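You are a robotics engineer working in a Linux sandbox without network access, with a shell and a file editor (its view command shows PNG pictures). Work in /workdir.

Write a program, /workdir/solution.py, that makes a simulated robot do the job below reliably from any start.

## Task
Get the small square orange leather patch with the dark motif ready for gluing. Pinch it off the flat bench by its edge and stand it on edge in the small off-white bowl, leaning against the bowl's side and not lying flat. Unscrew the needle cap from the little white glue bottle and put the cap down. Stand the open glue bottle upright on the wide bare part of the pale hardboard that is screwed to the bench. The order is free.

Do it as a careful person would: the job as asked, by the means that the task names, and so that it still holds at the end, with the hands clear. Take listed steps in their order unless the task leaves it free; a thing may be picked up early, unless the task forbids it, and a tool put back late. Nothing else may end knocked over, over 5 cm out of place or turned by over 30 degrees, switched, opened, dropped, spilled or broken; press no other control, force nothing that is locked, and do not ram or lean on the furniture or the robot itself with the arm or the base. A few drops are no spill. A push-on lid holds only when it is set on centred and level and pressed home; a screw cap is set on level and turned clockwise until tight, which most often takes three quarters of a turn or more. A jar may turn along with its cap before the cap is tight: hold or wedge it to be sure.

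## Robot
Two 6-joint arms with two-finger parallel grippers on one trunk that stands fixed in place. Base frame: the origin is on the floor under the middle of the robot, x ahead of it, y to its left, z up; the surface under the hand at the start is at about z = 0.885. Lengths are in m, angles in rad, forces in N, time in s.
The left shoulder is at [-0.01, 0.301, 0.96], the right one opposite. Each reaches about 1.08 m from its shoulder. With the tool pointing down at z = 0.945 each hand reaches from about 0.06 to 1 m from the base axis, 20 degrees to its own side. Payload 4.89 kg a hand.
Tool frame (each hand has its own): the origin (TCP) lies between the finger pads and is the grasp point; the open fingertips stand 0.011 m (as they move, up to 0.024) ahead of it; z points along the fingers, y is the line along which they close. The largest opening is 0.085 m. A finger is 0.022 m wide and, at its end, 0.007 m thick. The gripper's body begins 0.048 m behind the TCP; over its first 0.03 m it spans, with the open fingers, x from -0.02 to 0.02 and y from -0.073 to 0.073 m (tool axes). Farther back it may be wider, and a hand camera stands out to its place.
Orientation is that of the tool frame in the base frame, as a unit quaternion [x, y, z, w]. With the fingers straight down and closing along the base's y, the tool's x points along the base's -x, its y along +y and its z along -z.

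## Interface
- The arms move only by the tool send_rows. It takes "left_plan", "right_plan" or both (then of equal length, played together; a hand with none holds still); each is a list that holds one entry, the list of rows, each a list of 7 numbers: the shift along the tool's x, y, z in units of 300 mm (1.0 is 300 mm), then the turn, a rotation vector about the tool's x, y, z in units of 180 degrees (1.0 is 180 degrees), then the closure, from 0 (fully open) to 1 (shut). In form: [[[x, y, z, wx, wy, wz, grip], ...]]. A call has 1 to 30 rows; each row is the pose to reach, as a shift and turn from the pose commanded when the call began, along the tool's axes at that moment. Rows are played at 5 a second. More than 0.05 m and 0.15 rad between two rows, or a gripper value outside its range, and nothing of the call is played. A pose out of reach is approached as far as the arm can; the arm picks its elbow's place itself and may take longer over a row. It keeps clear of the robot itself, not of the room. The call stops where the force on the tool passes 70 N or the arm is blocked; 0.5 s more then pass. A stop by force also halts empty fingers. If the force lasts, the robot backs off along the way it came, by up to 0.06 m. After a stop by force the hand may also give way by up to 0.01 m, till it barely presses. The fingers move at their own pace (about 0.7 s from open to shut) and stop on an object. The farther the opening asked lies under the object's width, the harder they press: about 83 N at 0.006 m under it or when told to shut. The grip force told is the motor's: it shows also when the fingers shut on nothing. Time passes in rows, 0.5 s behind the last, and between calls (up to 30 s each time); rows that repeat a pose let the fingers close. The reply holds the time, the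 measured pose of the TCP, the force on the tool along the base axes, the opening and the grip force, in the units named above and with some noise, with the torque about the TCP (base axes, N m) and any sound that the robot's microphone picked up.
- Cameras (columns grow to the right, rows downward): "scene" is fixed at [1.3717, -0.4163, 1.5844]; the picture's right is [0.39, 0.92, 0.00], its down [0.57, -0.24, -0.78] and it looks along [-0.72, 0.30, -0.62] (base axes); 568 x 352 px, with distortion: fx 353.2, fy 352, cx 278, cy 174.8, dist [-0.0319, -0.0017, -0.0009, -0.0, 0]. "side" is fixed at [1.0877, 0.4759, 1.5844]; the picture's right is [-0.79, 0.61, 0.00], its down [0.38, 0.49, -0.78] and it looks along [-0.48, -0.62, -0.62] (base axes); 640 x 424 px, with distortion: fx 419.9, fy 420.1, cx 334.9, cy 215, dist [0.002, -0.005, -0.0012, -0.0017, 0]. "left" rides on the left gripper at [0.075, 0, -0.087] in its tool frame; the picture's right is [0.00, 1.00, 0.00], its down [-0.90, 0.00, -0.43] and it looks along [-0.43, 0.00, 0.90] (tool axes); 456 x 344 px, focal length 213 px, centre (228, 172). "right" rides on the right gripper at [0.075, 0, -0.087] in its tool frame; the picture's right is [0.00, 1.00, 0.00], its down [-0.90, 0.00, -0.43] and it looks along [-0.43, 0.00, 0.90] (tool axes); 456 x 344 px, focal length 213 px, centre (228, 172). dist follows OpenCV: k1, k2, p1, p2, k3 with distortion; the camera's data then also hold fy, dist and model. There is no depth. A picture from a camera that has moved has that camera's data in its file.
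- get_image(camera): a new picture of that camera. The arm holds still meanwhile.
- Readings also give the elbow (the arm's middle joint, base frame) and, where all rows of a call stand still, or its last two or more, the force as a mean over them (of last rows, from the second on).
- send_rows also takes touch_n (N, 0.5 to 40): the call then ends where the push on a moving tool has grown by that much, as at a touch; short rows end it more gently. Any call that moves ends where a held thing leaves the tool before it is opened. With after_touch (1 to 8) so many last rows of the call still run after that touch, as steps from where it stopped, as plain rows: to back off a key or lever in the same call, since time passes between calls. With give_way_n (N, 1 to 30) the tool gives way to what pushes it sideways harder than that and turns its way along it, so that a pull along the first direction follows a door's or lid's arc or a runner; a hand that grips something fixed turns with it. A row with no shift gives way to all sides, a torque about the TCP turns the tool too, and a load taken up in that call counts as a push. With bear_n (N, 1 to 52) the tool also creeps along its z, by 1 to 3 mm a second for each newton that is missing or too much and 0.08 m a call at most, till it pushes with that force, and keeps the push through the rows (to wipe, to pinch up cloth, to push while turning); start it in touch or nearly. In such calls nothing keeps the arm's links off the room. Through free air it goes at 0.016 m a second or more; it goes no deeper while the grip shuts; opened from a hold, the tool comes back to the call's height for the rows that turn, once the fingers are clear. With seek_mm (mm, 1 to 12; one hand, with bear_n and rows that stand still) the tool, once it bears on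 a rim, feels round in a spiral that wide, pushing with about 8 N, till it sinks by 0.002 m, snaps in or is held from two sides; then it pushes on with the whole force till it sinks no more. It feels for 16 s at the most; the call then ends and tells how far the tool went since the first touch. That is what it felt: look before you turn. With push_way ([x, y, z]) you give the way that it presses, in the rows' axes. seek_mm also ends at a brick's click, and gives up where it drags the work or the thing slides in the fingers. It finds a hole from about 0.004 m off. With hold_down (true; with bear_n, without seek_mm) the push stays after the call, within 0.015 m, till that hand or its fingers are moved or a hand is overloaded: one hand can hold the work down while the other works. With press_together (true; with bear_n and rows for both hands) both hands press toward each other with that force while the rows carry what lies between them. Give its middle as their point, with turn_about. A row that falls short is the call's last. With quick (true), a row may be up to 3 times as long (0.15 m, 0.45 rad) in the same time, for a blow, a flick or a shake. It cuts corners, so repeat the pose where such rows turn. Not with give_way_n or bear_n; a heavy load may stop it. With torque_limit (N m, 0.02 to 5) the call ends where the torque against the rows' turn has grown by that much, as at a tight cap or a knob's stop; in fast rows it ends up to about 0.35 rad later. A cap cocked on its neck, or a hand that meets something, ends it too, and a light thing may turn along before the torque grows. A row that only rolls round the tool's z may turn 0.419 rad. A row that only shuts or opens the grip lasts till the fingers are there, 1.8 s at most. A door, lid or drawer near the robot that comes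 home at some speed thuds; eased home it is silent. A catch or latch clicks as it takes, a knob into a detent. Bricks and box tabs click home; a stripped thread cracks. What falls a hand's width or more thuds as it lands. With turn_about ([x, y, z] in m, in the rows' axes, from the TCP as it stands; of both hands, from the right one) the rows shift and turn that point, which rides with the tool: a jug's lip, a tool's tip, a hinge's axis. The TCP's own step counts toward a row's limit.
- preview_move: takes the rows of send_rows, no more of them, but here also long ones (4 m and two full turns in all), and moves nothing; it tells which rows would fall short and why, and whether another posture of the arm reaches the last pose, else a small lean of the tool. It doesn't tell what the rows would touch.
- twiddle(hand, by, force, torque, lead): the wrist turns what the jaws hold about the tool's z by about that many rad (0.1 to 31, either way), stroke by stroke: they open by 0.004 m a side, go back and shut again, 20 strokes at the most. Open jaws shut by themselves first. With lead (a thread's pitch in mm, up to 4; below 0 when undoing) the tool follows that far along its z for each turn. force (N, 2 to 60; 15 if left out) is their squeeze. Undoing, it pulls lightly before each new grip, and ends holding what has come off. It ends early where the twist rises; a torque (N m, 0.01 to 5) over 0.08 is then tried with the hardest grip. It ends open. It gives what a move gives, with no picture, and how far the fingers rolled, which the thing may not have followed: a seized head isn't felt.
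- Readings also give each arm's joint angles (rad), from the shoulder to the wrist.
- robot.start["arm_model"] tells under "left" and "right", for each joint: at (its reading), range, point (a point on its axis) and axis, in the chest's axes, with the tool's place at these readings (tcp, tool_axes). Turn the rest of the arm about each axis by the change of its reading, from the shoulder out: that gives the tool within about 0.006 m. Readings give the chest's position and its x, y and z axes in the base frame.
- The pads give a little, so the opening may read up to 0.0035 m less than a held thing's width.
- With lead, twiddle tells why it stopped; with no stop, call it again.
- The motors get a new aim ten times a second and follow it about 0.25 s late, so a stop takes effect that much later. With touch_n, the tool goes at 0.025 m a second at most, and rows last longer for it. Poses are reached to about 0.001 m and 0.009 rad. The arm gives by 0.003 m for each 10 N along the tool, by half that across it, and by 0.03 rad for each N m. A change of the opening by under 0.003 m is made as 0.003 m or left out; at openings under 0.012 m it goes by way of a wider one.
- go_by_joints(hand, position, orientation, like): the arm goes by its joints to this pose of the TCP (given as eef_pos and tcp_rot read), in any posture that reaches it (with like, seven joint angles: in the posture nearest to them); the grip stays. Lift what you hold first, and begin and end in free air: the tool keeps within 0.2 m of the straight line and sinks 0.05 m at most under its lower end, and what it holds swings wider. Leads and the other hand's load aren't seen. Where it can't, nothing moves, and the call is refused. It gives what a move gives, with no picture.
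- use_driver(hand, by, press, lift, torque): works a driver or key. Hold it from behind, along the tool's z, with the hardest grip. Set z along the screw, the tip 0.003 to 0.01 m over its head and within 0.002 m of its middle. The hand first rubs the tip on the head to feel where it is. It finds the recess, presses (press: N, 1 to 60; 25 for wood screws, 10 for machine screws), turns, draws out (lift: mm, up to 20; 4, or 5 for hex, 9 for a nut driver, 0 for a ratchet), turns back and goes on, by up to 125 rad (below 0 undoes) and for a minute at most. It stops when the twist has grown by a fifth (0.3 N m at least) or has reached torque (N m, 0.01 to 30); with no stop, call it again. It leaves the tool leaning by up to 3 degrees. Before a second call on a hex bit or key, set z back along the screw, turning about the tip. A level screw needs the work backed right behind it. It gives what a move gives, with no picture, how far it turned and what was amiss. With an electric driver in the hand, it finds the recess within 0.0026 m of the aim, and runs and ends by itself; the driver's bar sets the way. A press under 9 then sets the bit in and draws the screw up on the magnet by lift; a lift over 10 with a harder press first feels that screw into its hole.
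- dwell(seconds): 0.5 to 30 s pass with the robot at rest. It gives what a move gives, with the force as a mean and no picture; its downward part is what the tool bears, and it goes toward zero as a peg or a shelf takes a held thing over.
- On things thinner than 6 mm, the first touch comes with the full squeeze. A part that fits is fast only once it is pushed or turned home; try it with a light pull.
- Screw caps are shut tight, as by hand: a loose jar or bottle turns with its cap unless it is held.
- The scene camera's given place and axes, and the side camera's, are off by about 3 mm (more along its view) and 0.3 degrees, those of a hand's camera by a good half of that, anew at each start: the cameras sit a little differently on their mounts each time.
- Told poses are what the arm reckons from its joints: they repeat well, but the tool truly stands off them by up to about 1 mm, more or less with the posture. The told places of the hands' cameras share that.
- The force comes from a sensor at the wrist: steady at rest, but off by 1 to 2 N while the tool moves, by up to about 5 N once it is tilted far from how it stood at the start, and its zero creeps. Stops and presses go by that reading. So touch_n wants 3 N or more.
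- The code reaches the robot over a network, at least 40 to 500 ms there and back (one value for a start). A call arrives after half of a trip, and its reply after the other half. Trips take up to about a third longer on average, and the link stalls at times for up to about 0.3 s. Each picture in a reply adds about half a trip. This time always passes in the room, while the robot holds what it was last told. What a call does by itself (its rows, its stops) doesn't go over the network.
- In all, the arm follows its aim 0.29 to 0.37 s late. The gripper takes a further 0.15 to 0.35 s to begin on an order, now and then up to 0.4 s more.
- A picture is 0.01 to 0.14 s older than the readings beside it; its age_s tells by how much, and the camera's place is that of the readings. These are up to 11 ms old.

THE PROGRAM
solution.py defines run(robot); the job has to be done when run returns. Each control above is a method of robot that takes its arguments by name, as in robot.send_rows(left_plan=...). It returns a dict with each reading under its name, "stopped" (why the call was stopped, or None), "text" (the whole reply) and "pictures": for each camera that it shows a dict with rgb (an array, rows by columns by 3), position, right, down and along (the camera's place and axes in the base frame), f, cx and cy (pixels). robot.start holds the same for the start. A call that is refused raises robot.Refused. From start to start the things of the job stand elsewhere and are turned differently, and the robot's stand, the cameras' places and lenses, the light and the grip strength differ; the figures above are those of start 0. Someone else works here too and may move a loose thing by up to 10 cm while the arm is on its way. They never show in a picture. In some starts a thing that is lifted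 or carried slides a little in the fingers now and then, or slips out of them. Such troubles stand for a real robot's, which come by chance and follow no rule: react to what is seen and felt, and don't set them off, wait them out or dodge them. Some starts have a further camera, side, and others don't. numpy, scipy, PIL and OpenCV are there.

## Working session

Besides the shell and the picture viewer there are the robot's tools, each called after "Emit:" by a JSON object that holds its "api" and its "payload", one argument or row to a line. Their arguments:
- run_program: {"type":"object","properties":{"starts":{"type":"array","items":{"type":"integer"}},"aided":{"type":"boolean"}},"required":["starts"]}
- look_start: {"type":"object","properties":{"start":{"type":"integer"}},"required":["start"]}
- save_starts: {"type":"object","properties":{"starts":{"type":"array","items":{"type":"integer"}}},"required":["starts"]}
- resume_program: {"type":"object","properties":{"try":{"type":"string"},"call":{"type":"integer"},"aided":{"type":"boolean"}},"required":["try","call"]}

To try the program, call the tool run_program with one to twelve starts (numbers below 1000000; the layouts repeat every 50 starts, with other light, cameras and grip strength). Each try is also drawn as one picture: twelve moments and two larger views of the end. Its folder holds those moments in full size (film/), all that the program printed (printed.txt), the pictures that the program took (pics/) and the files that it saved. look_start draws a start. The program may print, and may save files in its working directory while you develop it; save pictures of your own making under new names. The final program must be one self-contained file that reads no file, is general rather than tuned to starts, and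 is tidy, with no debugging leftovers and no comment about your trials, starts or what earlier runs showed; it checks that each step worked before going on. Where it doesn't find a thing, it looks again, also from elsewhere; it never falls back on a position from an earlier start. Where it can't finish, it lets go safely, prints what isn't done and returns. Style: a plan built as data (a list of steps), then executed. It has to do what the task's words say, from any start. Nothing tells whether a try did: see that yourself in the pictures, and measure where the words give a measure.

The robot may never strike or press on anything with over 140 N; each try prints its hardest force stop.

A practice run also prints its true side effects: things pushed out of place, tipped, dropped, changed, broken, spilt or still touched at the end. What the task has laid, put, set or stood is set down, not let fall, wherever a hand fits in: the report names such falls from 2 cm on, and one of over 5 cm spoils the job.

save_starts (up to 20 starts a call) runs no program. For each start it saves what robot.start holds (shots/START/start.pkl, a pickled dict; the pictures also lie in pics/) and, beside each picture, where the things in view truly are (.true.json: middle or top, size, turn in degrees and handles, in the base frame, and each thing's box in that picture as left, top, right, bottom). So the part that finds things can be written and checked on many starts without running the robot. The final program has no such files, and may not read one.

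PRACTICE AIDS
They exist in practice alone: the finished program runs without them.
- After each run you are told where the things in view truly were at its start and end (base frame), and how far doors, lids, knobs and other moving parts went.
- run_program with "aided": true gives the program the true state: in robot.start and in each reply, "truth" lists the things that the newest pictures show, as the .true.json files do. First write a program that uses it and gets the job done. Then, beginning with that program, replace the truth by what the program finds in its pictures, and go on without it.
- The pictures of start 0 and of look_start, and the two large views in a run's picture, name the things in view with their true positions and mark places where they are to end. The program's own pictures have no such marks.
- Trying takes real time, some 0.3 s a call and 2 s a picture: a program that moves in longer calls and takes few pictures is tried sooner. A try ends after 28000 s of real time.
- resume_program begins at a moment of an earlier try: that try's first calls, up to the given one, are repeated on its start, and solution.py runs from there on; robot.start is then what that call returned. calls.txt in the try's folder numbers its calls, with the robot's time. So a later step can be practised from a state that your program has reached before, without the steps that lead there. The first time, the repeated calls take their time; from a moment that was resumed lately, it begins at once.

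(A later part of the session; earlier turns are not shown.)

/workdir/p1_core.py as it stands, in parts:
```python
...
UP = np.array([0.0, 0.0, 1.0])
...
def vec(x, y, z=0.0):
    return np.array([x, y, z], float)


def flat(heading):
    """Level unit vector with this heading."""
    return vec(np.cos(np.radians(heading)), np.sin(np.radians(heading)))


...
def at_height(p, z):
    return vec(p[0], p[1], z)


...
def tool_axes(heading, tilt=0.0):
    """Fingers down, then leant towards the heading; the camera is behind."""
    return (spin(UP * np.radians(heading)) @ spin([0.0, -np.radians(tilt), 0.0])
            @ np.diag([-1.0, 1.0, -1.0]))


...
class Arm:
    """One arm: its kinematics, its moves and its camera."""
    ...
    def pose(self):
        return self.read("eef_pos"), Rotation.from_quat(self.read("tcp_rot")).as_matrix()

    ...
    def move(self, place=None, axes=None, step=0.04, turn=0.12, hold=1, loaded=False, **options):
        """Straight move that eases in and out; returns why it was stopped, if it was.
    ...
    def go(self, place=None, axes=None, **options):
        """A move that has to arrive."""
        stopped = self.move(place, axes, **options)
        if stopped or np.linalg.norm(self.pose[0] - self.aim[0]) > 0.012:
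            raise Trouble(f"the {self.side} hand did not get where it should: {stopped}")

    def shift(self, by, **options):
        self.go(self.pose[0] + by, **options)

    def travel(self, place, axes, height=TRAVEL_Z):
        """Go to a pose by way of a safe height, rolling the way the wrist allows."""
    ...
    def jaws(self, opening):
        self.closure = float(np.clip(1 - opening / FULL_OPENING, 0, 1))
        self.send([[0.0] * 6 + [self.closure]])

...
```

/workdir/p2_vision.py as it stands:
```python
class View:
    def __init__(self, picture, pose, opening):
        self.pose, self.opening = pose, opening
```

Emit:
{"api": "run_program", "payload": {
  "starts": [11],
  "aided": true
}}

```text
start 11: the program ran to its end; ended at 461 s after 233 calls; force stops 0; side effects: none; picture: runs/026_start11/film.png
truly, at the start (base frame, m): square leather patch middle [0.449, -0.084, 0.886], turned 9.0 degrees; dye dish middle [0.488, -0.234, 0.903], turned -168.0 degrees; glue bottle middle [0.938, 0.141, 0.923], turned -90.0 degrees; bare hardboard top [0.71, -0.375, 0.888], turned -90.0 degrees; leather pocket strip middle [0.703, 0.084, 0.89], turned -86.0 degrees; leather pocket strip middle [0.706, 0.075, 0.892], turned -90.0 degrees; leather pocket strip middle [0.715, 0.063, 0.894], turned -98.0 degrees; leather pocket strip middle [0.717, 0.063, 0.895], turned -98.0 degrees; rosette tooling stamp middle [0.675, -0.506, 0.893], turned -90.0 degrees; rounded leather panel middle [0.695, 0.242, 0.896], turned -85.0 degrees; rounded leather panel middle [0.686, 0.256, 0.893], turned -86.0 degrees; rounded leather panel middle [0.68, 0.263, 0.891], turned -89.0 degrees; rounded leather panel middle [0.697, 0.247, 0.894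], turned -83.0 degrees; lever punch ram middle [0.71, -0.625, 1.066], slid to -0.0 (shut 0.0, open 0.036); camouflage wallet blank middle [0.728, -0.104, 0.892], turned -104.0 degrees; grid mat middle [0.779, 0.05, 0.889], turned -90.0 degrees
truly, at the end (base frame, m): square leather patch middle [0.449, -0.084, 0.886], turned 9.0 degrees; dye dish middle [0.477, -0.235, 0.903], turned -171.0 degrees; glue bottle middle [0.938, 0.141, 0.923], turned -90.0 degrees; bare hardboard top [0.71, -0.375, 0.888], turned -90.0 degrees; camouflage wallet blank middle [0.728, -0.104, 0.892], turned -104.0 degrees; rosette tooling stamp middle [0.675, -0.506, 0.893], turned -90.0 degrees; leather pocket strip middle [0.703, 0.084, 0.89], turned -86.0 degrees; leather pocket strip middle [0.706, 0.075, 0.892], turned -90.0 degrees; leather pocket strip middle [0.715, 0.063, 0.894], turned -98.0 degrees; leather pocket strip middle [0.717, 0.063, 0.895], turned -98.0 degrees; rounded leather panel middle [0.695, 0.242, 0.896], turned -85.0 degrees; rounded leather panel middle [0.686, 0.256, 0.893], turned -86.0 degrees; rounded leather panel middle [0.68, 0.263, 0.891], turned -89.0 degrees; rounded leather panel middle [0.697, 0.247, 0.894], turned -83.0 degrees; grid mat middle [0.779, 0.05, 0.889], turned -90.0 degrees
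truly, parts that move: lever punch ram slides from 0 (shut) to 36 (open) mm: -0 at the start, -0 to -0 on the way, -0 at the end
0 -1.1 -1.1 -1.2 -1.1 1.5 2.1 2.9 0.9 1.2 1.7 [18.  0.]
60 0.7 1.0 1.1 1.3 1.6 1.3 1.4 1.9 1.5 1.7 [ 3. 24.]
-70 0.9 0.8 1.2 1.2 1.4 1.3 1.5 1.5 1.4 1.3 [  0. -21.]
150 0.8 0.4 0.0 0.0 -0.2 -0.5 -1.2 -1.4 -1.3 -1.4 [-18.   8.]
-140 -1.1 -1.5 -1.3 -1.4 -1.5 -1.3 -1.5 -1.5 -1.5 -1.2 [-14. -12.]
```

```bash
cd /workdir && cat > e12.py <<'E'
def run(robot):
    rd=dict(robot.start);a=Arm(robot,'right',rd);T={}
    def tr():
        for t in robot.get_image(camera=a.side)['truth']:T[t['name']]=t
        return np.array(T['dye dish']['centre'])
    a.travel(vec(.42,-.2,1.28),tool_axes(0));D=tr();a.jaws(0)
    for hd in range(-75,285,30):
        A=tool_axes(hd+180,7) if hd>90 else tool_axes(hd,-7);k=vec(.011 if hd>90 else -.011,0,.023);o=[]
        u=flat(hd);a.travel(at_height(D,.93)+u*.008-A@k,A,.95)
        for r in (.002,.008,.013,.017,.020,.023,.026):
            p=at_height(D,.891)+u*r-A@k;a.go(p+UP*.005,step=.006);a.move(p-UP*.004,step=.0006,hold=0,touch_n=2.5);f=robot.dwell(seconds=.6);rd.update(f)
            o.append(f"{1e3*(a.pose[0][2]-p[2]):4.1f}");a.shift(UP*.004)
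        a.shift(UP*.04-u*.01);print(int(hd-T['dye dish']['yaw'])%360,*o,np.round(1e3*(tr()-D)[:2]));D=tr()
E
cat p1_core.py p2_vision.py e12.py > solution.py
```

```text
(no output)
```

Emit:
{"api": "run_program", "payload": {
  "starts": [11],
  "aided": true
}}

```text
start 11: the program ran to its end; ended at 813 s after 388 calls; force stops 0; side effects: none; picture: runs/027_start11/film.png
truly, at the start (base frame, m): square leather patch middle [0.449, -0.084, 0.886], turned 9.0 degrees; dye dish middle [0.488, -0.234, 0.903], turned -168.0 degrees; glue bottle middle [0.938, 0.141, 0.923], turned -90.0 degrees; bare hardboard top [0.71, -0.375, 0.888], turned -90.0 degrees; leather pocket strip middle [0.703, 0.084, 0.89], turned -86.0 degrees; leather pocket strip middle [0.706, 0.075, 0.892], turned -90.0 degrees; leather pocket strip middle [0.715, 0.063, 0.894], turned -98.0 degrees; leather pocket strip middle [0.717, 0.063, 0.895], turned -98.0 degrees; rosette tooling stamp middle [0.675, -0.506, 0.893], turned -90.0 degrees; rounded leather panel middle [0.695, 0.242, 0.896], turned -85.0 degrees; rounded leather panel middle [0.686, 0.256, 0.893], turned -86.0 degrees; rounded leather panel middle [0.68, 0.263, 0.891], turned -89.0 degrees; rounded leather panel middle [0.697, 0.247, 0.894], turned -83.0 degrees; lever punch ram middle [0.71, -0.625, 1.066], slid to -0.0 (shut 0.0, open 0.036); camouflage wallet blank middle [0.728, -0.104, 0.892], turned -104.0 degrees; grid mat middle [0.779, 0.05, 0.889], turned -90.0 degrees
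truly, at the end (base frame, m): square leather patch middle [0.449, -0.084, 0.886], turned 9.0 degrees; dye dish middle [0.407, -0.284, 0.903], turned -162.0 degrees; glue bottle middle [0.938, 0.141, 0.923], turned -90.0 degrees; bare hardboard top [0.71, -0.375, 0.888], turned -90.0 degrees; rosette tooling stamp middle [0.675, -0.506, 0.893], turned -90.0 degrees; camouflage wallet blank middle [0.728, -0.104, 0.892], turned -104.0 degrees; leather pocket strip middle [0.703, 0.084, 0.89], turned -86.0 degrees; leather pocket strip middle [0.706, 0.075, 0.892], turned -90.0 degrees; leather pocket strip middle [0.715, 0.063, 0.894], turned -98.0 degrees; leather pocket strip middle [0.717, 0.063, 0.895], turned -98.0 degrees; rounded leather panel middle [0.695, 0.242, 0.896], turned -85.0 degrees; rounded leather panel middle [0.686, 0.256, 0.893], turned -86.0 degrees; rounded leather panel middle [0.68, 0.263, 0.891], turned -89.0 degrees; rounded leather panel middle [0.697, 0.247, 0.894], turned -83.0 degrees; grid mat middle [0.779, 0.05, 0.889], turned -90.0 degrees
truly, parts that move: lever punch ram slides from 0 (shut) to 36 (open) mm: -0 at the start, -0 to -0 on the way, -0 at the end
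93 -3.7 -4.3 -4.2 -4.1 -3.4 -3.8 -4.1 [-82. -50.]
117 -1.4 -1.3 -1.2 -1.2 -1.4 -1.3 -1.2 [0. 0.]
147 -1.2 -1.4 -1.2 -1.3 -1.1 -1.3 -1.4 [0. 0.]
177 -1.2 -1.2 -1.2 -1.1 -1.2 -1.3 -1.5 [0. 0.]
207 -1.2 -1.2 -1.3 -1.1 -1.0 -1.1 -1.1 [0. 0.]
237 -1.3 -1.2 -1.2 -1.2 -1.4 -1.2 -1.5 [1. 0.]
267 -1.2 -1.5 -1.3 -1.4 -1.2 -1.4 -1.4 [0. 0.]
297 -1.2 -1.3 -1.1 -1.3 -1.1 -1.2 -1.2 [0. 0.]
327 -1.3 -1.3 -1.4 -1.2 -1.1 -1.3 -0.9 [0. 0.]
357 -1.2 -1.2 -1.2 -1.1 -1.5 -1.4 -1.1 [0. 0.]
27 -1.1 -1.1 -1.3 -1.3 -1.2 -1.0 -1.2 [0. 0.]
57 -1.1 -1.3 -1.2 -1.5 -1.1 -1.2 -1.3 [0. 0.]
```

```bash
cd /workdir && ls && cat p1_core.py
```

```text
dev_job0.py
ds.py
e1.py
e10.py
e11.py
e12.py
e2.py
e3.py
e4.py
e5.py
e6.py
e7.py
e8.py
e9.py
geo.py
lib.py
m.py
meas.py
mont.py
off.py
p1_core.py
p2_vision.py
pics
runs
shots
solution.py
start0
t.py
tab.py
v
"""Gets the leather patch and the glue bottle ready for gluing.

The left hand stands the bottle on the hardboard and holds it there while the
right hand unscrews the cap and sets it down. Then one hand pinches the patch
by its edges and leans it against the side of the bowl. Everything is found
with the hand cameras. Lengths are in m and angles in degrees.
"""
import cv2
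import numpy as np
from scipy import ndimage, optimize
from scipy.spatial.transform import Rotation

UP = np.array([0.0, 0.0, 1.0])

# The surfaces and the things on them.
BENCH_Z, BOARD_Z, MAT_Z = 0.885, 0.888, 0.890
PATCH_LENGTH, PATCH_WIDTH, PATCH_THICK = 0.0485, 0.042, 0.002
BOWL_RADIUS, BOWL_RIM_Z, BOWL_FLOOR_Z = 0.038, BENCH_Z + 0.035, BENCH_Z + 0.006
COLLAR_FOOT = 0.058

# The hand, in its own frame.
FULL_OPENING = 0.085
TIP = 0.023
PAD_CORNER = np.array([0.011, 0.0, 0.0215])
CAMERA_PLACE = np.array([0.075, 0.0, -0.087])
CAMERA_PITCH = 25.4
HAND_BALLS = np.array([  # x, y, z, radius
    [0.0, 0.0, -0.075, 0.030], [0.0, 0.0, -0.125, 0.040], [0.0, 0.0, -0.180, 0.040],
    [0.0, 0.050, -0.065, 0.022], [0.0, -0.050, -0.065, 0.022],
    [0.0, 0.040, -0.030, 0.020], [0.0, -0.040, -0.030, 0.020],
    [0.0, 0.030, -0.005, 0.014], [0.0, -0.030, -0.005, 0.014],
    [0.004, 0.028, 0.013, 0.010], [0.004, -0.028, 0.013, 0.010],
    [0.081, 0.0, -0.099, 0.022], [-0.044, 0.0, -0.103, 0.026]])
LINK_RADIUS = 0.055
TRAVEL_Z = 1.04


class Trouble(Exception):
    """A step did not work out."""


# ---------------------------------------------------------------- geometry

def vec(x, y, z=0.0):
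    return np.array([x, y, z], float)


def flat(heading):
    """Level unit vector with this heading."""
    return vec(np.cos(np.radians(heading)), np.sin(np.radians(heading)))


def heading_of(v):
    return np.degrees(np.arctan2(v[1], v[0]))


def at_height(p, z):
    return vec(p[0], p[1], z)


def apart(a, b):
    """Level distance between two points."""
    return np.hypot(a[0] - b[0], a[1] - b[1])


def spin(rotvec):
    return cv2.Rodrigues(np.asarray(rotvec, float))[0]


def turn_between(a, b):
    """Rotation vector, in the axes a, that leads to the axes b."""
    return Rotation.from_matrix(a.T @ b).as_rotvec()


def tool_axes(heading, tilt=0.0):
    """Fingers down, then leant towards the heading; the camera is behind."""
    return (spin(UP * np.radians(heading)) @ spin([0.0, -np.radians(tilt), 0.0])
            @ np.diag([-1.0, 1.0, -1.0]))


def viewpoint(point, heading, tilt, distance, above=10.0):
    """Tool pose whose camera sees the point so many degrees above its middle."""
    axes = tool_axes(heading, tilt)
    ray = tool_axes(heading, tilt + CAMERA_PITCH - above)[:, 2]
    return point - distance * ray - axes @ CAMERA_PLACE, axes


# ---------------------------------------------------------------- the arms

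class Arm:
    """One arm: its kinematics, its moves and its camera."""

    JOINTS = [0, 1, 3, 4, 5, 6]

    def __init__(self, robot, side, readings):
        self.robot, self.side, self.readings = robot, side, readings
        model = robot.start["arm_model"][side]
        chest = np.array(readings["chest position"])
        self.rest = np.array(model["at"])
        self.limits = np.array(model["range"])[self.JOINTS]
        self.points = np.array(model["point"]) + chest
        self.pivots = np.array(model["axis"])
        self.rest_tcp = np.array(model["tcp"]) + chest
        self.rest_axes = Rotation.from_matrix(np.array(model["tool_axes"]).T).as_matrix()
        self.base = self.points[0]
        self.closure = 0.0
        self.aim = self.pose

    def read(self, name):
        return np.array(self.readings[f"{self.side}_{name}"])

    @property
    def pose(self):
        return self.read("eef_pos"), Rotation.from_quat(self.read("tcp_rot")).as_matrix()

    def bearing(self, point):
        return heading_of(point - self.base)

    def holds(self, width):
        """Whether the jaws press on something about this wide."""
        return self.read("gripper_force") > 6 and abs(self.read("gripper_width") - width) < 0.0035

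    def forward(self, angles):
        """Tool pose, and a point and the direction of each joint's axis."""
        turn, shift, points, pivots = np.eye(3), np.zeros(3), [], []
        for j in self.JOINTS:
            points.append(turn @ self.points[j] + shift)
            pivots.append(turn @ self.pivots[j])
            step = spin(self.pivots[j] * (angles[j] - self.rest[j]))
            shift = shift + turn @ (self.points[j] - step @ self.points[j])
            turn = turn @ step
        return turn @ self.rest_tcp + shift, turn @ self.rest_axes, np.array(points), np.array(pivots)

    def solve(self, place, axes):
        """Joint angles for a pose in the usual posture, or None if out of reach."""
        angles = self.rest.copy()
        angles[0] += self.pivots[0, 2] * np.radians(self.bearing(place) - self.bearing(self.rest_tcp))
        for _ in range(50):
            tcp, now, points, pivots = self.forward(angles)
            off = np.r_[place - tcp, 0.3 * now @ turn_between(now, axes)]
            if np.linalg.norm(off) < 2e-4:
                break
            jac = np.vstack([np.cross(pivots, tcp - points).T, 0.3 * pivots.T])
            step = np.linalg.solve(jac.T @ jac + 1e-4 * np.eye(6), jac.T @ off)
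            angles[self.JOINTS] += step / max(1.0, 2.5 * np.abs(step).max())
            angles[3] = max(angles[3], 0.1)
            angles[5] = np.clip(angles[5], 0.2, np.pi - 0.2)
        else:
            return None
        angles[6] = (angles[6] + np.pi) % (2 * np.pi) - np.pi
        used = angles[self.JOINTS]
        inside = np.all(used > self.limits[:, 0] + 0.06) and np.all(used < self.limits[:, 1] - 0.06)
        return angles if inside and 0.3 < angles[3] < 2.6 else None

    def room(self, place, axes, obstacles=()):
        """Least gap that a pose leaves to the bench, the shoulders and upright
        cylinders (middle, radius, top); negative if the pose is out of reach."""
        angles = self.solve(place, axes)
        if angles is None:
            return -1.0
        joints = self.forward(angles)[2]
        links = np.vstack([np.linspace(joints[k], joints[k + 1], 4) for k in (2, 3, 4)])
        balls = np.vstack([place + HAND_BALLS[:, :3] @ axes.T, links])
        radii = np.r_[HAND_BALLS[:, 3], np.full(len(links), LINK_RADIUS)]
        gaps = [links[:, 2].min() - LINK_RADIUS - MAT_Z]
        shoulders = [(self.base, 0.11, 1.1), (self.base * vec(1, -1, 1), 0.22, 1.5)]
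        for middle, radius, top in [*shoulders, *obstacles]:
            beside = np.maximum(np.hypot(*(balls - middle)[:, :2].T) - radius, 0)
            gaps.append(np.min(np.hypot(beside, np.maximum(balls[:, 2] - top, 0)) - radii))
        return min(gaps)

    def send(self, rows, **options):
        reply = self.robot.send_rows(**{f"{self.side}_plan": [rows]}, **options)
        self.readings.update(reply)
        return reply["stopped"]

    def move(self, place=None, axes=None, step=0.04, turn=0.12, hold=1, loaded=False, **options):
        """Straight move that eases in and out; returns why it was stopped, if it was.
        A loaded arm gives way, so its rows start from the last aim, not the reading."""
        start, start_axes = self.aim if loaded else self.pose
        place = start if place is None else place
        axes = start_axes if axes is None else axes
        swing = turn_between(start_axes, axes)
        count = int(max(np.linalg.norm(place - start) / step, np.linalg.norm(swing) / turn)) + 1
        pace = np.ones(count) if count < 3 else np.r_[0.3, 0.7, np.ones(count - 1), 0.6, 0.25]
        shares = np.r_[np.cumsum(pace) / pace.sum(), np.ones(hold)]
        poses = [(start + s * (place - start), start_axes @ spin(s * swing)) for s in shares]
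        for first in range(0, len(poses), 24):
            part = poses[first:first + 24]
            rows = [np.r_[start_axes.T @ (p - start) / 0.3, turn_between(start_axes, a) / np.pi,
                          self.closure].tolist() for p, a in part]
            stopped = self.send(rows, **options)
            if stopped:
                self.aim = self.pose
                return stopped
            self.aim = start, start_axes = part[-1]
        return None

    def go(self, place=None, axes=None, **options):
        """A move that has to arrive."""
        stopped = self.move(place, axes, **options)
        if stopped or np.linalg.norm(self.pose[0] - self.aim[0]) > 0.012:
            raise Trouble(f"the {self.side} hand did not get where it should: {stopped}")

    def shift(self, by, **options):
        self.go(self.pose[0] + by, **options)

    def travel(self, place, axes, height=TRAVEL_Z):
        """Go to a pose by way of a safe height, rolling the way the wrist allows."""
        goal = self.solve(place, axes)
        if goal is None:
            raise Trouble(f"a pose is out of the {self.side} arm's reach")
        here = self.pose[0]
        if here[2] < height - 0.005:
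            self.go(at_height(here, height))
        over = at_height(place, max(place[2], height))
        now = self.read("joint angles")
        if abs(goal[6] - now[6]) > 1.5:
            self.go((self.pose[0] + over) / 2, self.forward((goal + now) / 2)[1], hold=0)
        self.go(over, axes)
        if over[2] > place[2]:
            self.go(place, axes)

    def touch_down(self, z, spare, force=3.0):
        """Lower until something bears the hand, expected with the TCP at height z."""
        here = self.pose[0]
        if here[2] > z + spare + 0.002:
            if self.move(at_height(here, z + spare), step=0.005, hold=0, touch_n=force + 3):
                return True
        return bool(self.move(at_height(here, z - spare), step=0.0012, hold=0, touch_n=force))

    def jaws(self, opening):
        self.closure = float(np.clip(1 - opening / FULL_OPENING, 0, 1))
        self.send([[0.0] * 6 + [self.closure]])

    def look(self):
        picture = self.robot.get_image(camera=self.side)["pictures"][self.side]
        return View(picture, self.pose, self.read("gripper_width"))

    def park(self):
        outward = np.sign(self.base[1])
        self.travel(self.base + vec(0.34, 0.04 * outward, 0.24), tool_axes(0))
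```

```bash
cd /workdir && cat p2_vision.py && cat dev_job0.py && cat ds.py off.py m.py
```

```text
class View:
    def __init__(self, picture, pose, opening):
        self.pose, self.opening = pose, opening

import json
LOG=[]
def run(robot):
    rd=dict(robot.start);L=Arm(robot,'left',rd);R=Arm(robot,'right',rd);T={}
    def look(a,tag):
        r=robot.get_image(camera=a.side)
        T.pop('needle cap',None)
        for t in r['truth']:T[t['name']]=t
        LOG.append(dict(tag=tag,side=a.side,p=a.pose[0].tolist(),R=a.pose[1].tolist(),w=float(a.read('gripper_width')),t=rd['t'],truth={k:T[k] for k in ('square leather patch','dye dish','glue bottle','needle cap','bare hardboard') if k in T}))
        json.dump(LOG,open('log.json','w'))
    C=lambda n:np.array(T[n]['centre'])
    def bottle():return C('glue bottle')-UP*.033
    try:
        R.travel(vec(.37,-.33,1.28),tool_axes(0));look(R,'survey')
        L.travel(vec(.37,.15,1.28),tool_axes(0));look(L,'survey')
        R.travel(vec(.60,-.36,1.2),tool_axes(0));look(R,'board')
        corner=np.array(T['bare hardboard']['top'])+vec(-.1725,.1075)
        spot=corner+vec(.10,-.075);R.park()
        aim=at_height(corner+vec(.36,.38),.93)
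        for hd in (5,-40):
            L.travel(*viewpoint(aim,hd,30,.33));look(L,'bottle far')
        L.jaws(.046);A=tool_axes(-25,45)
        for k in range(3):
            B=bottle();g=B+UP*.038-A[:,2]*.012
            L.travel(g-A[:,2]*.12,A);look(L,'bottle mid');L.go(g-A[:,2]*.06);look(L,'bottle near')
            if apart(B,bottle())<.004:break
            print('bottle moved')
        L.go(g,step=.005,touch_n=6);look(L,'bottle at');L.jaws(.0265)
        off=A.T@(B-L.pose[0])
        L.shift(vec(-.01,.005,.02),step=.01);look(L,'bottle held')
        L.go(at_height(corner+vec(.19,.42),g[2]+.022),step=.03);look(L,'bottle held')
        A=tool_axes(-58,45);p=spot-A@off
        L.go(p+UP*.022,A,step=.03);look(L,'bottle over')
        print('bottle',np.round(A.T@(bottle()-L.pose[0])-off,3),T['glue bottle']['tilt'],L.holds(.03))
        if not L.touch_down(p[2],.01):print('no touch')
        L.jaws(.046);L.shift(-A[:,2]*.07,step=.01);look(L,'bottle set')
        R.jaws(.028)
        for hd in (-148,32):
            R.travel(spot+UP*.17,tool_axes(hd),1.1);look(R,'bottle top')
        B=bottle();A=tool_axes(-58,50);p=B-flat(-58)*.019+UP*.0285
        L.go(p-A[:,2]*.04,A);L.go(p,step=.005,touch_n=6);look(L,'bottle low');L.jaws(.026)
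        R.go(B+UP*.14,tool_axes(-98));look(R,'cap above');p=B+UP*.083
        R.go(p,step=.005,touch_n=6)
        for k in range(12):
            R.jaws(.013);p=p+UP*.0006
            R.move(p,tool_axes(-18),turn=.14,loaded=True,torque_limit=2);z=L.pose[0][2]
            R.move(p+UP*.005,loaded=True,hold=3);rise=L.pose[0][2]-z
            if rise<.001:break
            R.move(p,loaded=True);R.jaws(.028);R.move(p,tool_axes(-98),loaded=True,turn=.14)
        R.go(p+UP*.016,step=.004,touch_n=5);look(R,'cap held');look(L,'bottle open')
        q=spot+vec(.08,0);R.go(at_height(q,p[2]+.016),tool_axes(-58),step=.02);look(R,'cap held')
        ok=R.touch_down(BOARD_Z+.025,.008);print('strokes',k+1,'cap',ok,R.holds(.0185),R.pose[0][2]);R.jaws(.03);R.shift(UP*.1,step=.015)
        L.jaws(.046);L.shift(-A[:,2]*.08,step=.01);look(L,'bottle done');L.park()
        R.travel(*viewpoint(spot+vec(.04,0,.03),-90,15,.2));look(R,'bottle done');print(T['glue bottle']['centre'],T['glue bottle']['tilt'],T.get('needle cap',{}).get('centre'),T.get('needle cap',{}).get('tilt'))
        D=C('dye dish');R.jaws(.085);R.travel(*viewpoint(D,R.bearing(D),0,.2));look(R,'bowl')
        for att in range(3):
            D=C('dye dish');P=at_height(C('square leather patch'),BENCH_Z);best=[]
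            for a in (R,L):
                for hd in (T['square leather patch']['yaw']+42,T['square leather patch']['yaw']+222):
                    A=tool_axes(hd,45);c=P-flat(hd)*.018-A@PAD_CORNER
                    if max(a.room(at_height(D,.95)-flat(a.bearing(D)+x)*.007,tool_axes(a.bearing(D)+x,-30)) for x in (0,90,-90))<0:continue
                    s=min(a.room(c,A,[(D,.038,.92)]),a.room(c+UP*.13,A),.02)
                    if s>0:best.append((s+(.002 if a is R else 0)-.002*abs(a.solve(c,A)[6]),hd,a,c,A))
            _,hd,a,c,A=max(best,key=lambda b:b[0]);(L if a is R else R).park()
            a.jaws(.05);a.travel(*viewpoint(P,hd,0,.17));look(a,'patch top')
            a.travel(c+UP*.04,A,1.0);look(a,'patch near')
            if apart(P,C('square leather patch'))>.003:print('patch moved');continue
            a.touch_down(c[2],.005,4);a.move(a.pose[0]-UP*.001);look(a,'patch at');a.jaws(.039)
            foot=A.T@(P+UP*.001+flat(hd)*.024-a.pose[0]);mid=A.T@(P+UP*.001-a.pose[0])
            a.move(a.pose[0]+UP*.04,step=.01);look(a,'patch held')
            if not a.holds(.042):print('missed',a.read('gripper_width'));continue
            opts=[(abs(q[6]-a.read('joint angles')[6]),h) for h in range(0,360,20) for q in [a.solve(at_height(D,.95),tool_axes(h,-30))] if q is not None and a.room(at_height(D,.95),tool_axes(h,-30))>.01 and a.solve(at_height(D,1.03),tool_axes(h,-30)) is not None]
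            hd=min(opts)[1];A=tool_axes(hd,-30)
            a.travel(*viewpoint(at_height(D,.92),hd,-15,.15,12),1.0);look(a,'bowl held')
            print(a.side,'patch',np.round(a.pose[1].T@(C('square leather patch')-a.pose[0])-mid,3),T['square leather patch']['tilt'],a.holds(.042),'bowl',np.round(C('dye dish')-D,3))
            if not a.holds(.042):continue
            D=at_height(C('dye dish'),BOWL_FLOOR_Z);p=D-flat(hd)*.015-A@foot
            a.travel(p+UP*.04,A,1.0);look(a,'bowl over')
            a.touch_down(p[2],.005);z=a.pose[0][2];a.shift(UP*.0008);a.shift(-flat(hd)*.006,step=.002);a.touch_down(z,.002);look(a,'patch in')
            a.jaws(.047);look(a,'patch free');a.shift(-A[:,2]*.06,step=.008);look(a,'patch left');a.jaws(.085)
            a.travel(*viewpoint(at_height(D,.91),hd,-50,.17),1.0) if a.solve(*viewpoint(at_height(D,.91),hd,-50,.17)) is not None else 0
            look(a,'patch check');print('floor',round(z-p[2],4),'tilt',T['square leather patch']['tilt'],np.round(C('dye dish')-D,3)[:2]);a.park();break
    except Trouble as e:print('TROUBLE',e)
import json,glob,cv2,numpy as np,os
def run(d):
    L=json.load(open(f'runs/{d}/log.json'));fs=sorted(f for f in glob.glob(f'runs/{d}/pics/*.png') if not os.path.basename(f).startswith('000_'))
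    for l,f in zip(L,fs): l['f']=f[:-4];l['run']=d
    return L[:len(fs)]
def every(pat='01[5-9]_*'):
    return [l for d in sorted(glob.glob('runs/'+pat)) if os.path.exists(d+'/log.json') for l in run(os.path.basename(d))]
import pickle,json,numpy as np
exec(open('p1_core.py').read())
class Fake:
    def __init__(s,n): s.start=pickle.load(open(f'shots/{n}/start.pkl','rb'))
def arms(n=0):
    r=Fake(n);rd=dict(r.start);return Arm(r,'left',rd),Arm(r,'right',rd)
def things(n):
    T={}
    for c in('scene','side','left','right'):
        try:
            for t in json.load(open(f'shots/{n}/pics/000_{c}.true.json'))['things']:T[t['name']]=t
        except FileNotFoundError:pass
    return T
import sys,cv2,glob,numpy as np
# m.py out cols scale files...  (file@x0,y0,x1,y1 crops)
out,cols,sc=sys.argv[1],int(sys.argv[2]),float(sys.argv[3])
ims=[]
for a in sys.argv[4:]:
    f,_,c=a.partition('@')
    for g in sorted(glob.glob(f)):
        i=cv2.imread(g)
        if c: x0,y0,x1,y1=map(int,c.split(','));i=i[y0:y1,x0:x1]
        i=cv2.resize(i,None,fx=sc,fy=sc,interpolation=cv2.INTER_CUBIC if sc>1 else cv2.INTER_AREA)
        p=g.split('/');cv2.putText(i,(p[1].split('start')[-1]+' ' if len(p)>2 else '')+p[-1][:-4],(2,12),0,.42,(0,255,255),1);ims.append(i)
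h=max(i.shape[0] for i in ims); w=max(i.shape[1] for i in ims)
M=np.zeros(((len(ims)+cols-1)//cols*h,cols*w,3),np.uint8)
for k,i in enumerate(ims): M[k//cols*h:k//cols*h+i.shape[0],k%cols*w:k%cols*w+i.shape[1]]=i
cv2.imwrite('v/'+out+'.png',M)
```

```bash
cd /workdir && cat e11.py && cat meas.py && ls runs
```

```text
def run(robot):
    rd=dict(robot.start);L=Arm(robot,'left',rd);R=Arm(robot,'right',rd);T={};N='square leather patch';S={'cur':R}
    def tr(a):
        for t in robot.get_image(camera=a.side)['truth']:T[t['name']]=t
        return T[N]
    for t in rd['truth']:T[t['name']]=t
    C=lambda n:np.array(T[n]['centre'])
    R.travel(vec(.37,-.2,1.28),tool_axes(0));tr(R);L.park();P0=C(N);D0=C('dye dish');out=[]
    def use(a):
        if a is not S['cur']:S['cur'].park();S['cur']=a
    def frame(u,lean):
        l=np.radians(lean);f=-UP*np.cos(l)+u*np.sin(l);n=u*np.cos(l)+UP*np.sin(l);return np.c_[f,np.cross(n,f),n]
    def pour():
        D=C('dye dish');best=[];g=at_height(D,.917)
        for a in(R,L):
            for hd in range(0,360,15):
                land=D+flat(hd)*.10
                if not .31<land[0]<.46 or land[1]<-.55:continue
                s=min(a.room(g+UP*z+flat(hd)*x,tool_axes(hd,t)) for x,z,t in((0,0,45),(0,.08,45),(.03,.02,0),(.06,.02,-40),(.06,.02,-72)))
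                if s>0:best.append((min(s,.03)-.003*abs(a.solve(g,tool_axes(hd,45))[6]),hd,a))
        if not best:raise Trouble(' '*35+'no pour')
        _,hd,a=max(best,key=lambda b:b[0]);use(a);a.jaws(.085);A=tool_axes(hd,45);g=g+A[:,2]*.002
        a.travel(g-A[:,2]*.07,A,1.02);a.go(g,step=.005,touch_n=6);f0=robot.dwell(seconds=1)[a.side+'_contact_force'][2];a.jaws(.069);w=a.read('gripper_width'),a.read('gripper_force')
        a.go(g+UP*.02,step=.006);f1=robot.dwell(seconds=1)[a.side+'_contact_force'][2]
        g2=g+flat(hd)*.06;a.go(g2+UP*.02,step=.01);a.go(g2+UP*.018,tool_axes(hd,-72),turn=.1);robot.dwell(seconds=1);tr(a);tl=T['dye dish']['tilt']
        a.go(g2+UP*.035,step=.01);a.go(g+UP*.025,A,turn=.1);tr(a);tl2=T['dye dish']['tilt'];a.touch_down(g[2],.006);a.jaws(.085);a.shift(-A[:,2]*.07,step=.01);t=tr(a)
        return f"pour {w[1]:.0f}N {tl},{tl2} d{1e3*apart(D,C('dye dish')):.0f} p{1e3*(C(N)-D)@flat(hd):.0f}"
    res={}
    for v,lean,gap,dz,level,staged in TRIALS:
      o=f'{v}:'
      try:
        tr(S['cur'])
        if apart(C(N),C('dye dish'))<.035:out.append(pour())
        P=at_height(C(N),BENCH_Z);D=C('dye dish');best=[];up=1 if T[N]['tilt']<90 else -1;y=T[N]['yaw']+42.4*up
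        if 8<T[N]['tilt']<172 or apart(P,D)<.05:out.append('stuck');break
        for a in (R,L):
            if max(a.room(at_height(D,.95),tool_axes(a.bearing(D)+x,20)) for x in(0,90,-90,140,-140))<.01:continue
            for hd in (y,y+180):
                A=tool_axes(hd+180,-55);c=P-flat(hd)*.012-A@(PAD_CORNER*[-1,1,1])
                s=min(a.room(c,A,[(D,.038,.92)]),a.room(c+UP*.1,A),.02)
                if s>0:best.append((s+(.004 if a is S['cur'] else 0)-.002*abs(a.solve(c,A)[6]),hd,a,c,A))
        if not best:out.append('no grasp');break
        _,hd,a,c,A=max(best,key=lambda b:b[0]);use(a)
        a.jaws(.05);a.travel(c+UP*.008,A,.99);tr(a)
        if apart(P,C(N))>.003:out.append('moved');continue
        a.touch_down(c[2],.005,4);a.move(a.pose[0]-UP*.001);a.jaws(.0405)
        F=A.T@frame(flat(hd-level*up*(4.3 if hd==y else 1.9)),90);mid=A.T@(P+UP*.001-a.pose[0]);opts=[]
        for h in range(0,360,20):
            A=frame(flat(h),lean)@F.T;q=a.solve(at_height(D,.95),A)
            if q is not None and a.room(at_height(D,.95),A)>.01 and a.room(at_height(D,1.),A)>.01:opts.append((abs(q[6]-a.read('joint angles')[6])+np.random.rand()*1.5-60*flat(h)@(D-D0),h))
        h=min(opts)[1];u=flat(h);W=frame(u,lean);A=W@F.T
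        pose=lambda along,z:at_height(D,z)-u*along-W[:,0]*.0243-A@mid
        a.travel(pose(.013,.935),A,.99);t=tr(a)
        dev=F.T@(a.pose[1].T@(C(N)-a.pose[0])-mid)
        if np.linalg.norm(dev)>.01:out.append(o+'lost');continue
        if abs(t['tilt']-(90-lean))>2 and abs(t['tilt']-(90+lean))>2:o+=f"slid t{t['tilt']} "
        D=C('dye dish');z=pose(0,.8905)[2];a.go(at_height(pose(.013,0),z+.002),step=.008)
        a.go(at_height(pose(.022,0),z+.002),step=.002);a.go(at_height(pose(.022-gap/1e3,0),z+.002),step=.002)
        if dz<5:
            a.move(a.pose[0]-UP*.005,step=.0006,hold=0,touch_n=2.5);pass
            if dz:a.shift(UP*dz/1e3)
        else:a.go(at_height(pose(.022-gap/1e3,0),z+.0005))
        if staged:a.jaws(.0436);robot.dwell(seconds=.5)
        a.jaws(.047);a.shift(-A[:,2]*.04,step=.006);t=tr(a);res.setdefault(v,[]).append(min(t['tilt'],180-t['tilt']))
        if len(o)>2:out.append(o)
        tl=min(t['tilt'],180-t['tilt'])
        if tl<45:continue
        W=frame(u,90-tl);A2=np.c_[W[:,2],-W[:,1],W[:,0]];A2[:,1]=np.cross(A2[:,2],A2[:,0]);a.jaws(.052)
        p=C(N)-W[:,0]*(.0243-.011+.0215);a.go(p-W[:,0]*.03,A2);a.go(p,step=.006);a.jaws(.040);a.shift(UP*.05,step=.01)
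        h2=a.bearing(P0)+180+40*np.random.randn();W2=frame(flat(h2),40);A3=W2@W.T@A2
        p=at_height(P0,BENCH_Z+.002)+flat(h2)*.024-W2[:,0]*(.0486-.011+.0215)
        a.travel(p,A3,1.0);a.jaws(.05);a.shift(UP*.08)
      except Trouble as e:
        out.append(o+('left' if 'held' in str(e) else str(e)[35:110]));a=S['cur'];a.jaws(.085);a.move(a.pose[0]+UP*.08)
    print('|'.join(out));print(res)
import json,cv2,numpy as np
from lib import *
def cam(f):
    c=json.load(open(f+'.json'));c={k:(A(v) if isinstance(v,list) else v) for k,v in c.items()};c['rgb']=cv2.imread(f+'.png')[:,:,::-1].copy();return c
def proj(c,P):
    d=A(P)-c['position'];z=d@c['along'];x=d@c['right']/z;y=d@c['down']/z
    if 'dist' in c:
        k1,k2,p1,p2,k3=c['dist'];r=x*x+y*y;g=1+k1*r+k2*r*r+k3*r**3
        x,y=x*g+2*p1*x*y+p2*(r+2*x*x),y*g+p1*(r+2*y*y)+2*p2*x*y
    return np.stack([c['f']*x+c['cx'],c.get('fy',c['f'])*y+c['cy']],-1)
def ortho(c,o,u,v,nu,nv,res):
    U,V=np.meshgrid((np.arange(nu)-nu/2)*res,(np.arange(nv)-nv/2)*res)
    m=proj(c,A(o)+U[...,None]*A(u)+V[...,None]*A(v)).astype(np.float32)
    return cv2.remap(c['rgb'],m[...,0]-.5,m[...,1]-.5,cv2.INTER_CUBIC)
def ticks(i,res):
    i=i.copy();h,w=i.shape[:2]
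    for k in range(-20,21):
        d=k*.005/res;L=14 if k%2==0 else 7
        cv2.line(i,(int(w/2+d),0),(int(w/2+d),L),(255,255,0) if k else (255,0,0));cv2.line(i,(0,int(h/2+d)),(L,int(h/2+d)),(255,255,0) if k else (255,0,0))
    return i
if __name__=='__main__':
    from mont import mont
    R='runs/003_start0/pics/'
    c=cam(R+'030_left');d=A([.988,.091,0])-c['position'];d[2]=0;d/=np.linalg.norm(d)
    a=ortho(c,[.988,.091,.94],[d[1],-d[0],0],[0,0,-1],500,600,.0002)
    b=ortho(cam(R+'010_right'),[.518,-.206,.887],[0,1,0],[1,0,0],500,600,.0002)
    e=ortho(cam(R+'004_right'),[.361,-.402,.92],[0,1,0],[1,0,0],500,600,.0002)
    f=ortho(cam(R+'004_right'),[.361,-.402,.891],[0,1,0],[1,0,0],500,600,.0002)
    mont([ticks(i,.0002) for i in (a,b,e,f)],4,'v/a.png')
003_start0
004_start0
005_start0
006_start0
007_start0
008_start0
009_start0
010_start0
011_start0
012_start0
013_start0
014_start0
015_start1
015_start2
016_start10
016_start11
016_start12
016_start13
016_start14
016_start3
016_start4
016_start5
016_start6
016_start7
016_start8
016_start9
017_start11
017_start3
017_start8
018_start9
019_start10
020_start10
021_start14
021_start5
021_start8
021_start9
022_start14
022_start5
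022_start9
023_start1
023_start14
023_start2
023_start5
024_start10
024_start14
024_start5
024_start9
025_start10
025_start14
025_start5
025_start9
026_start11
027_start11
```

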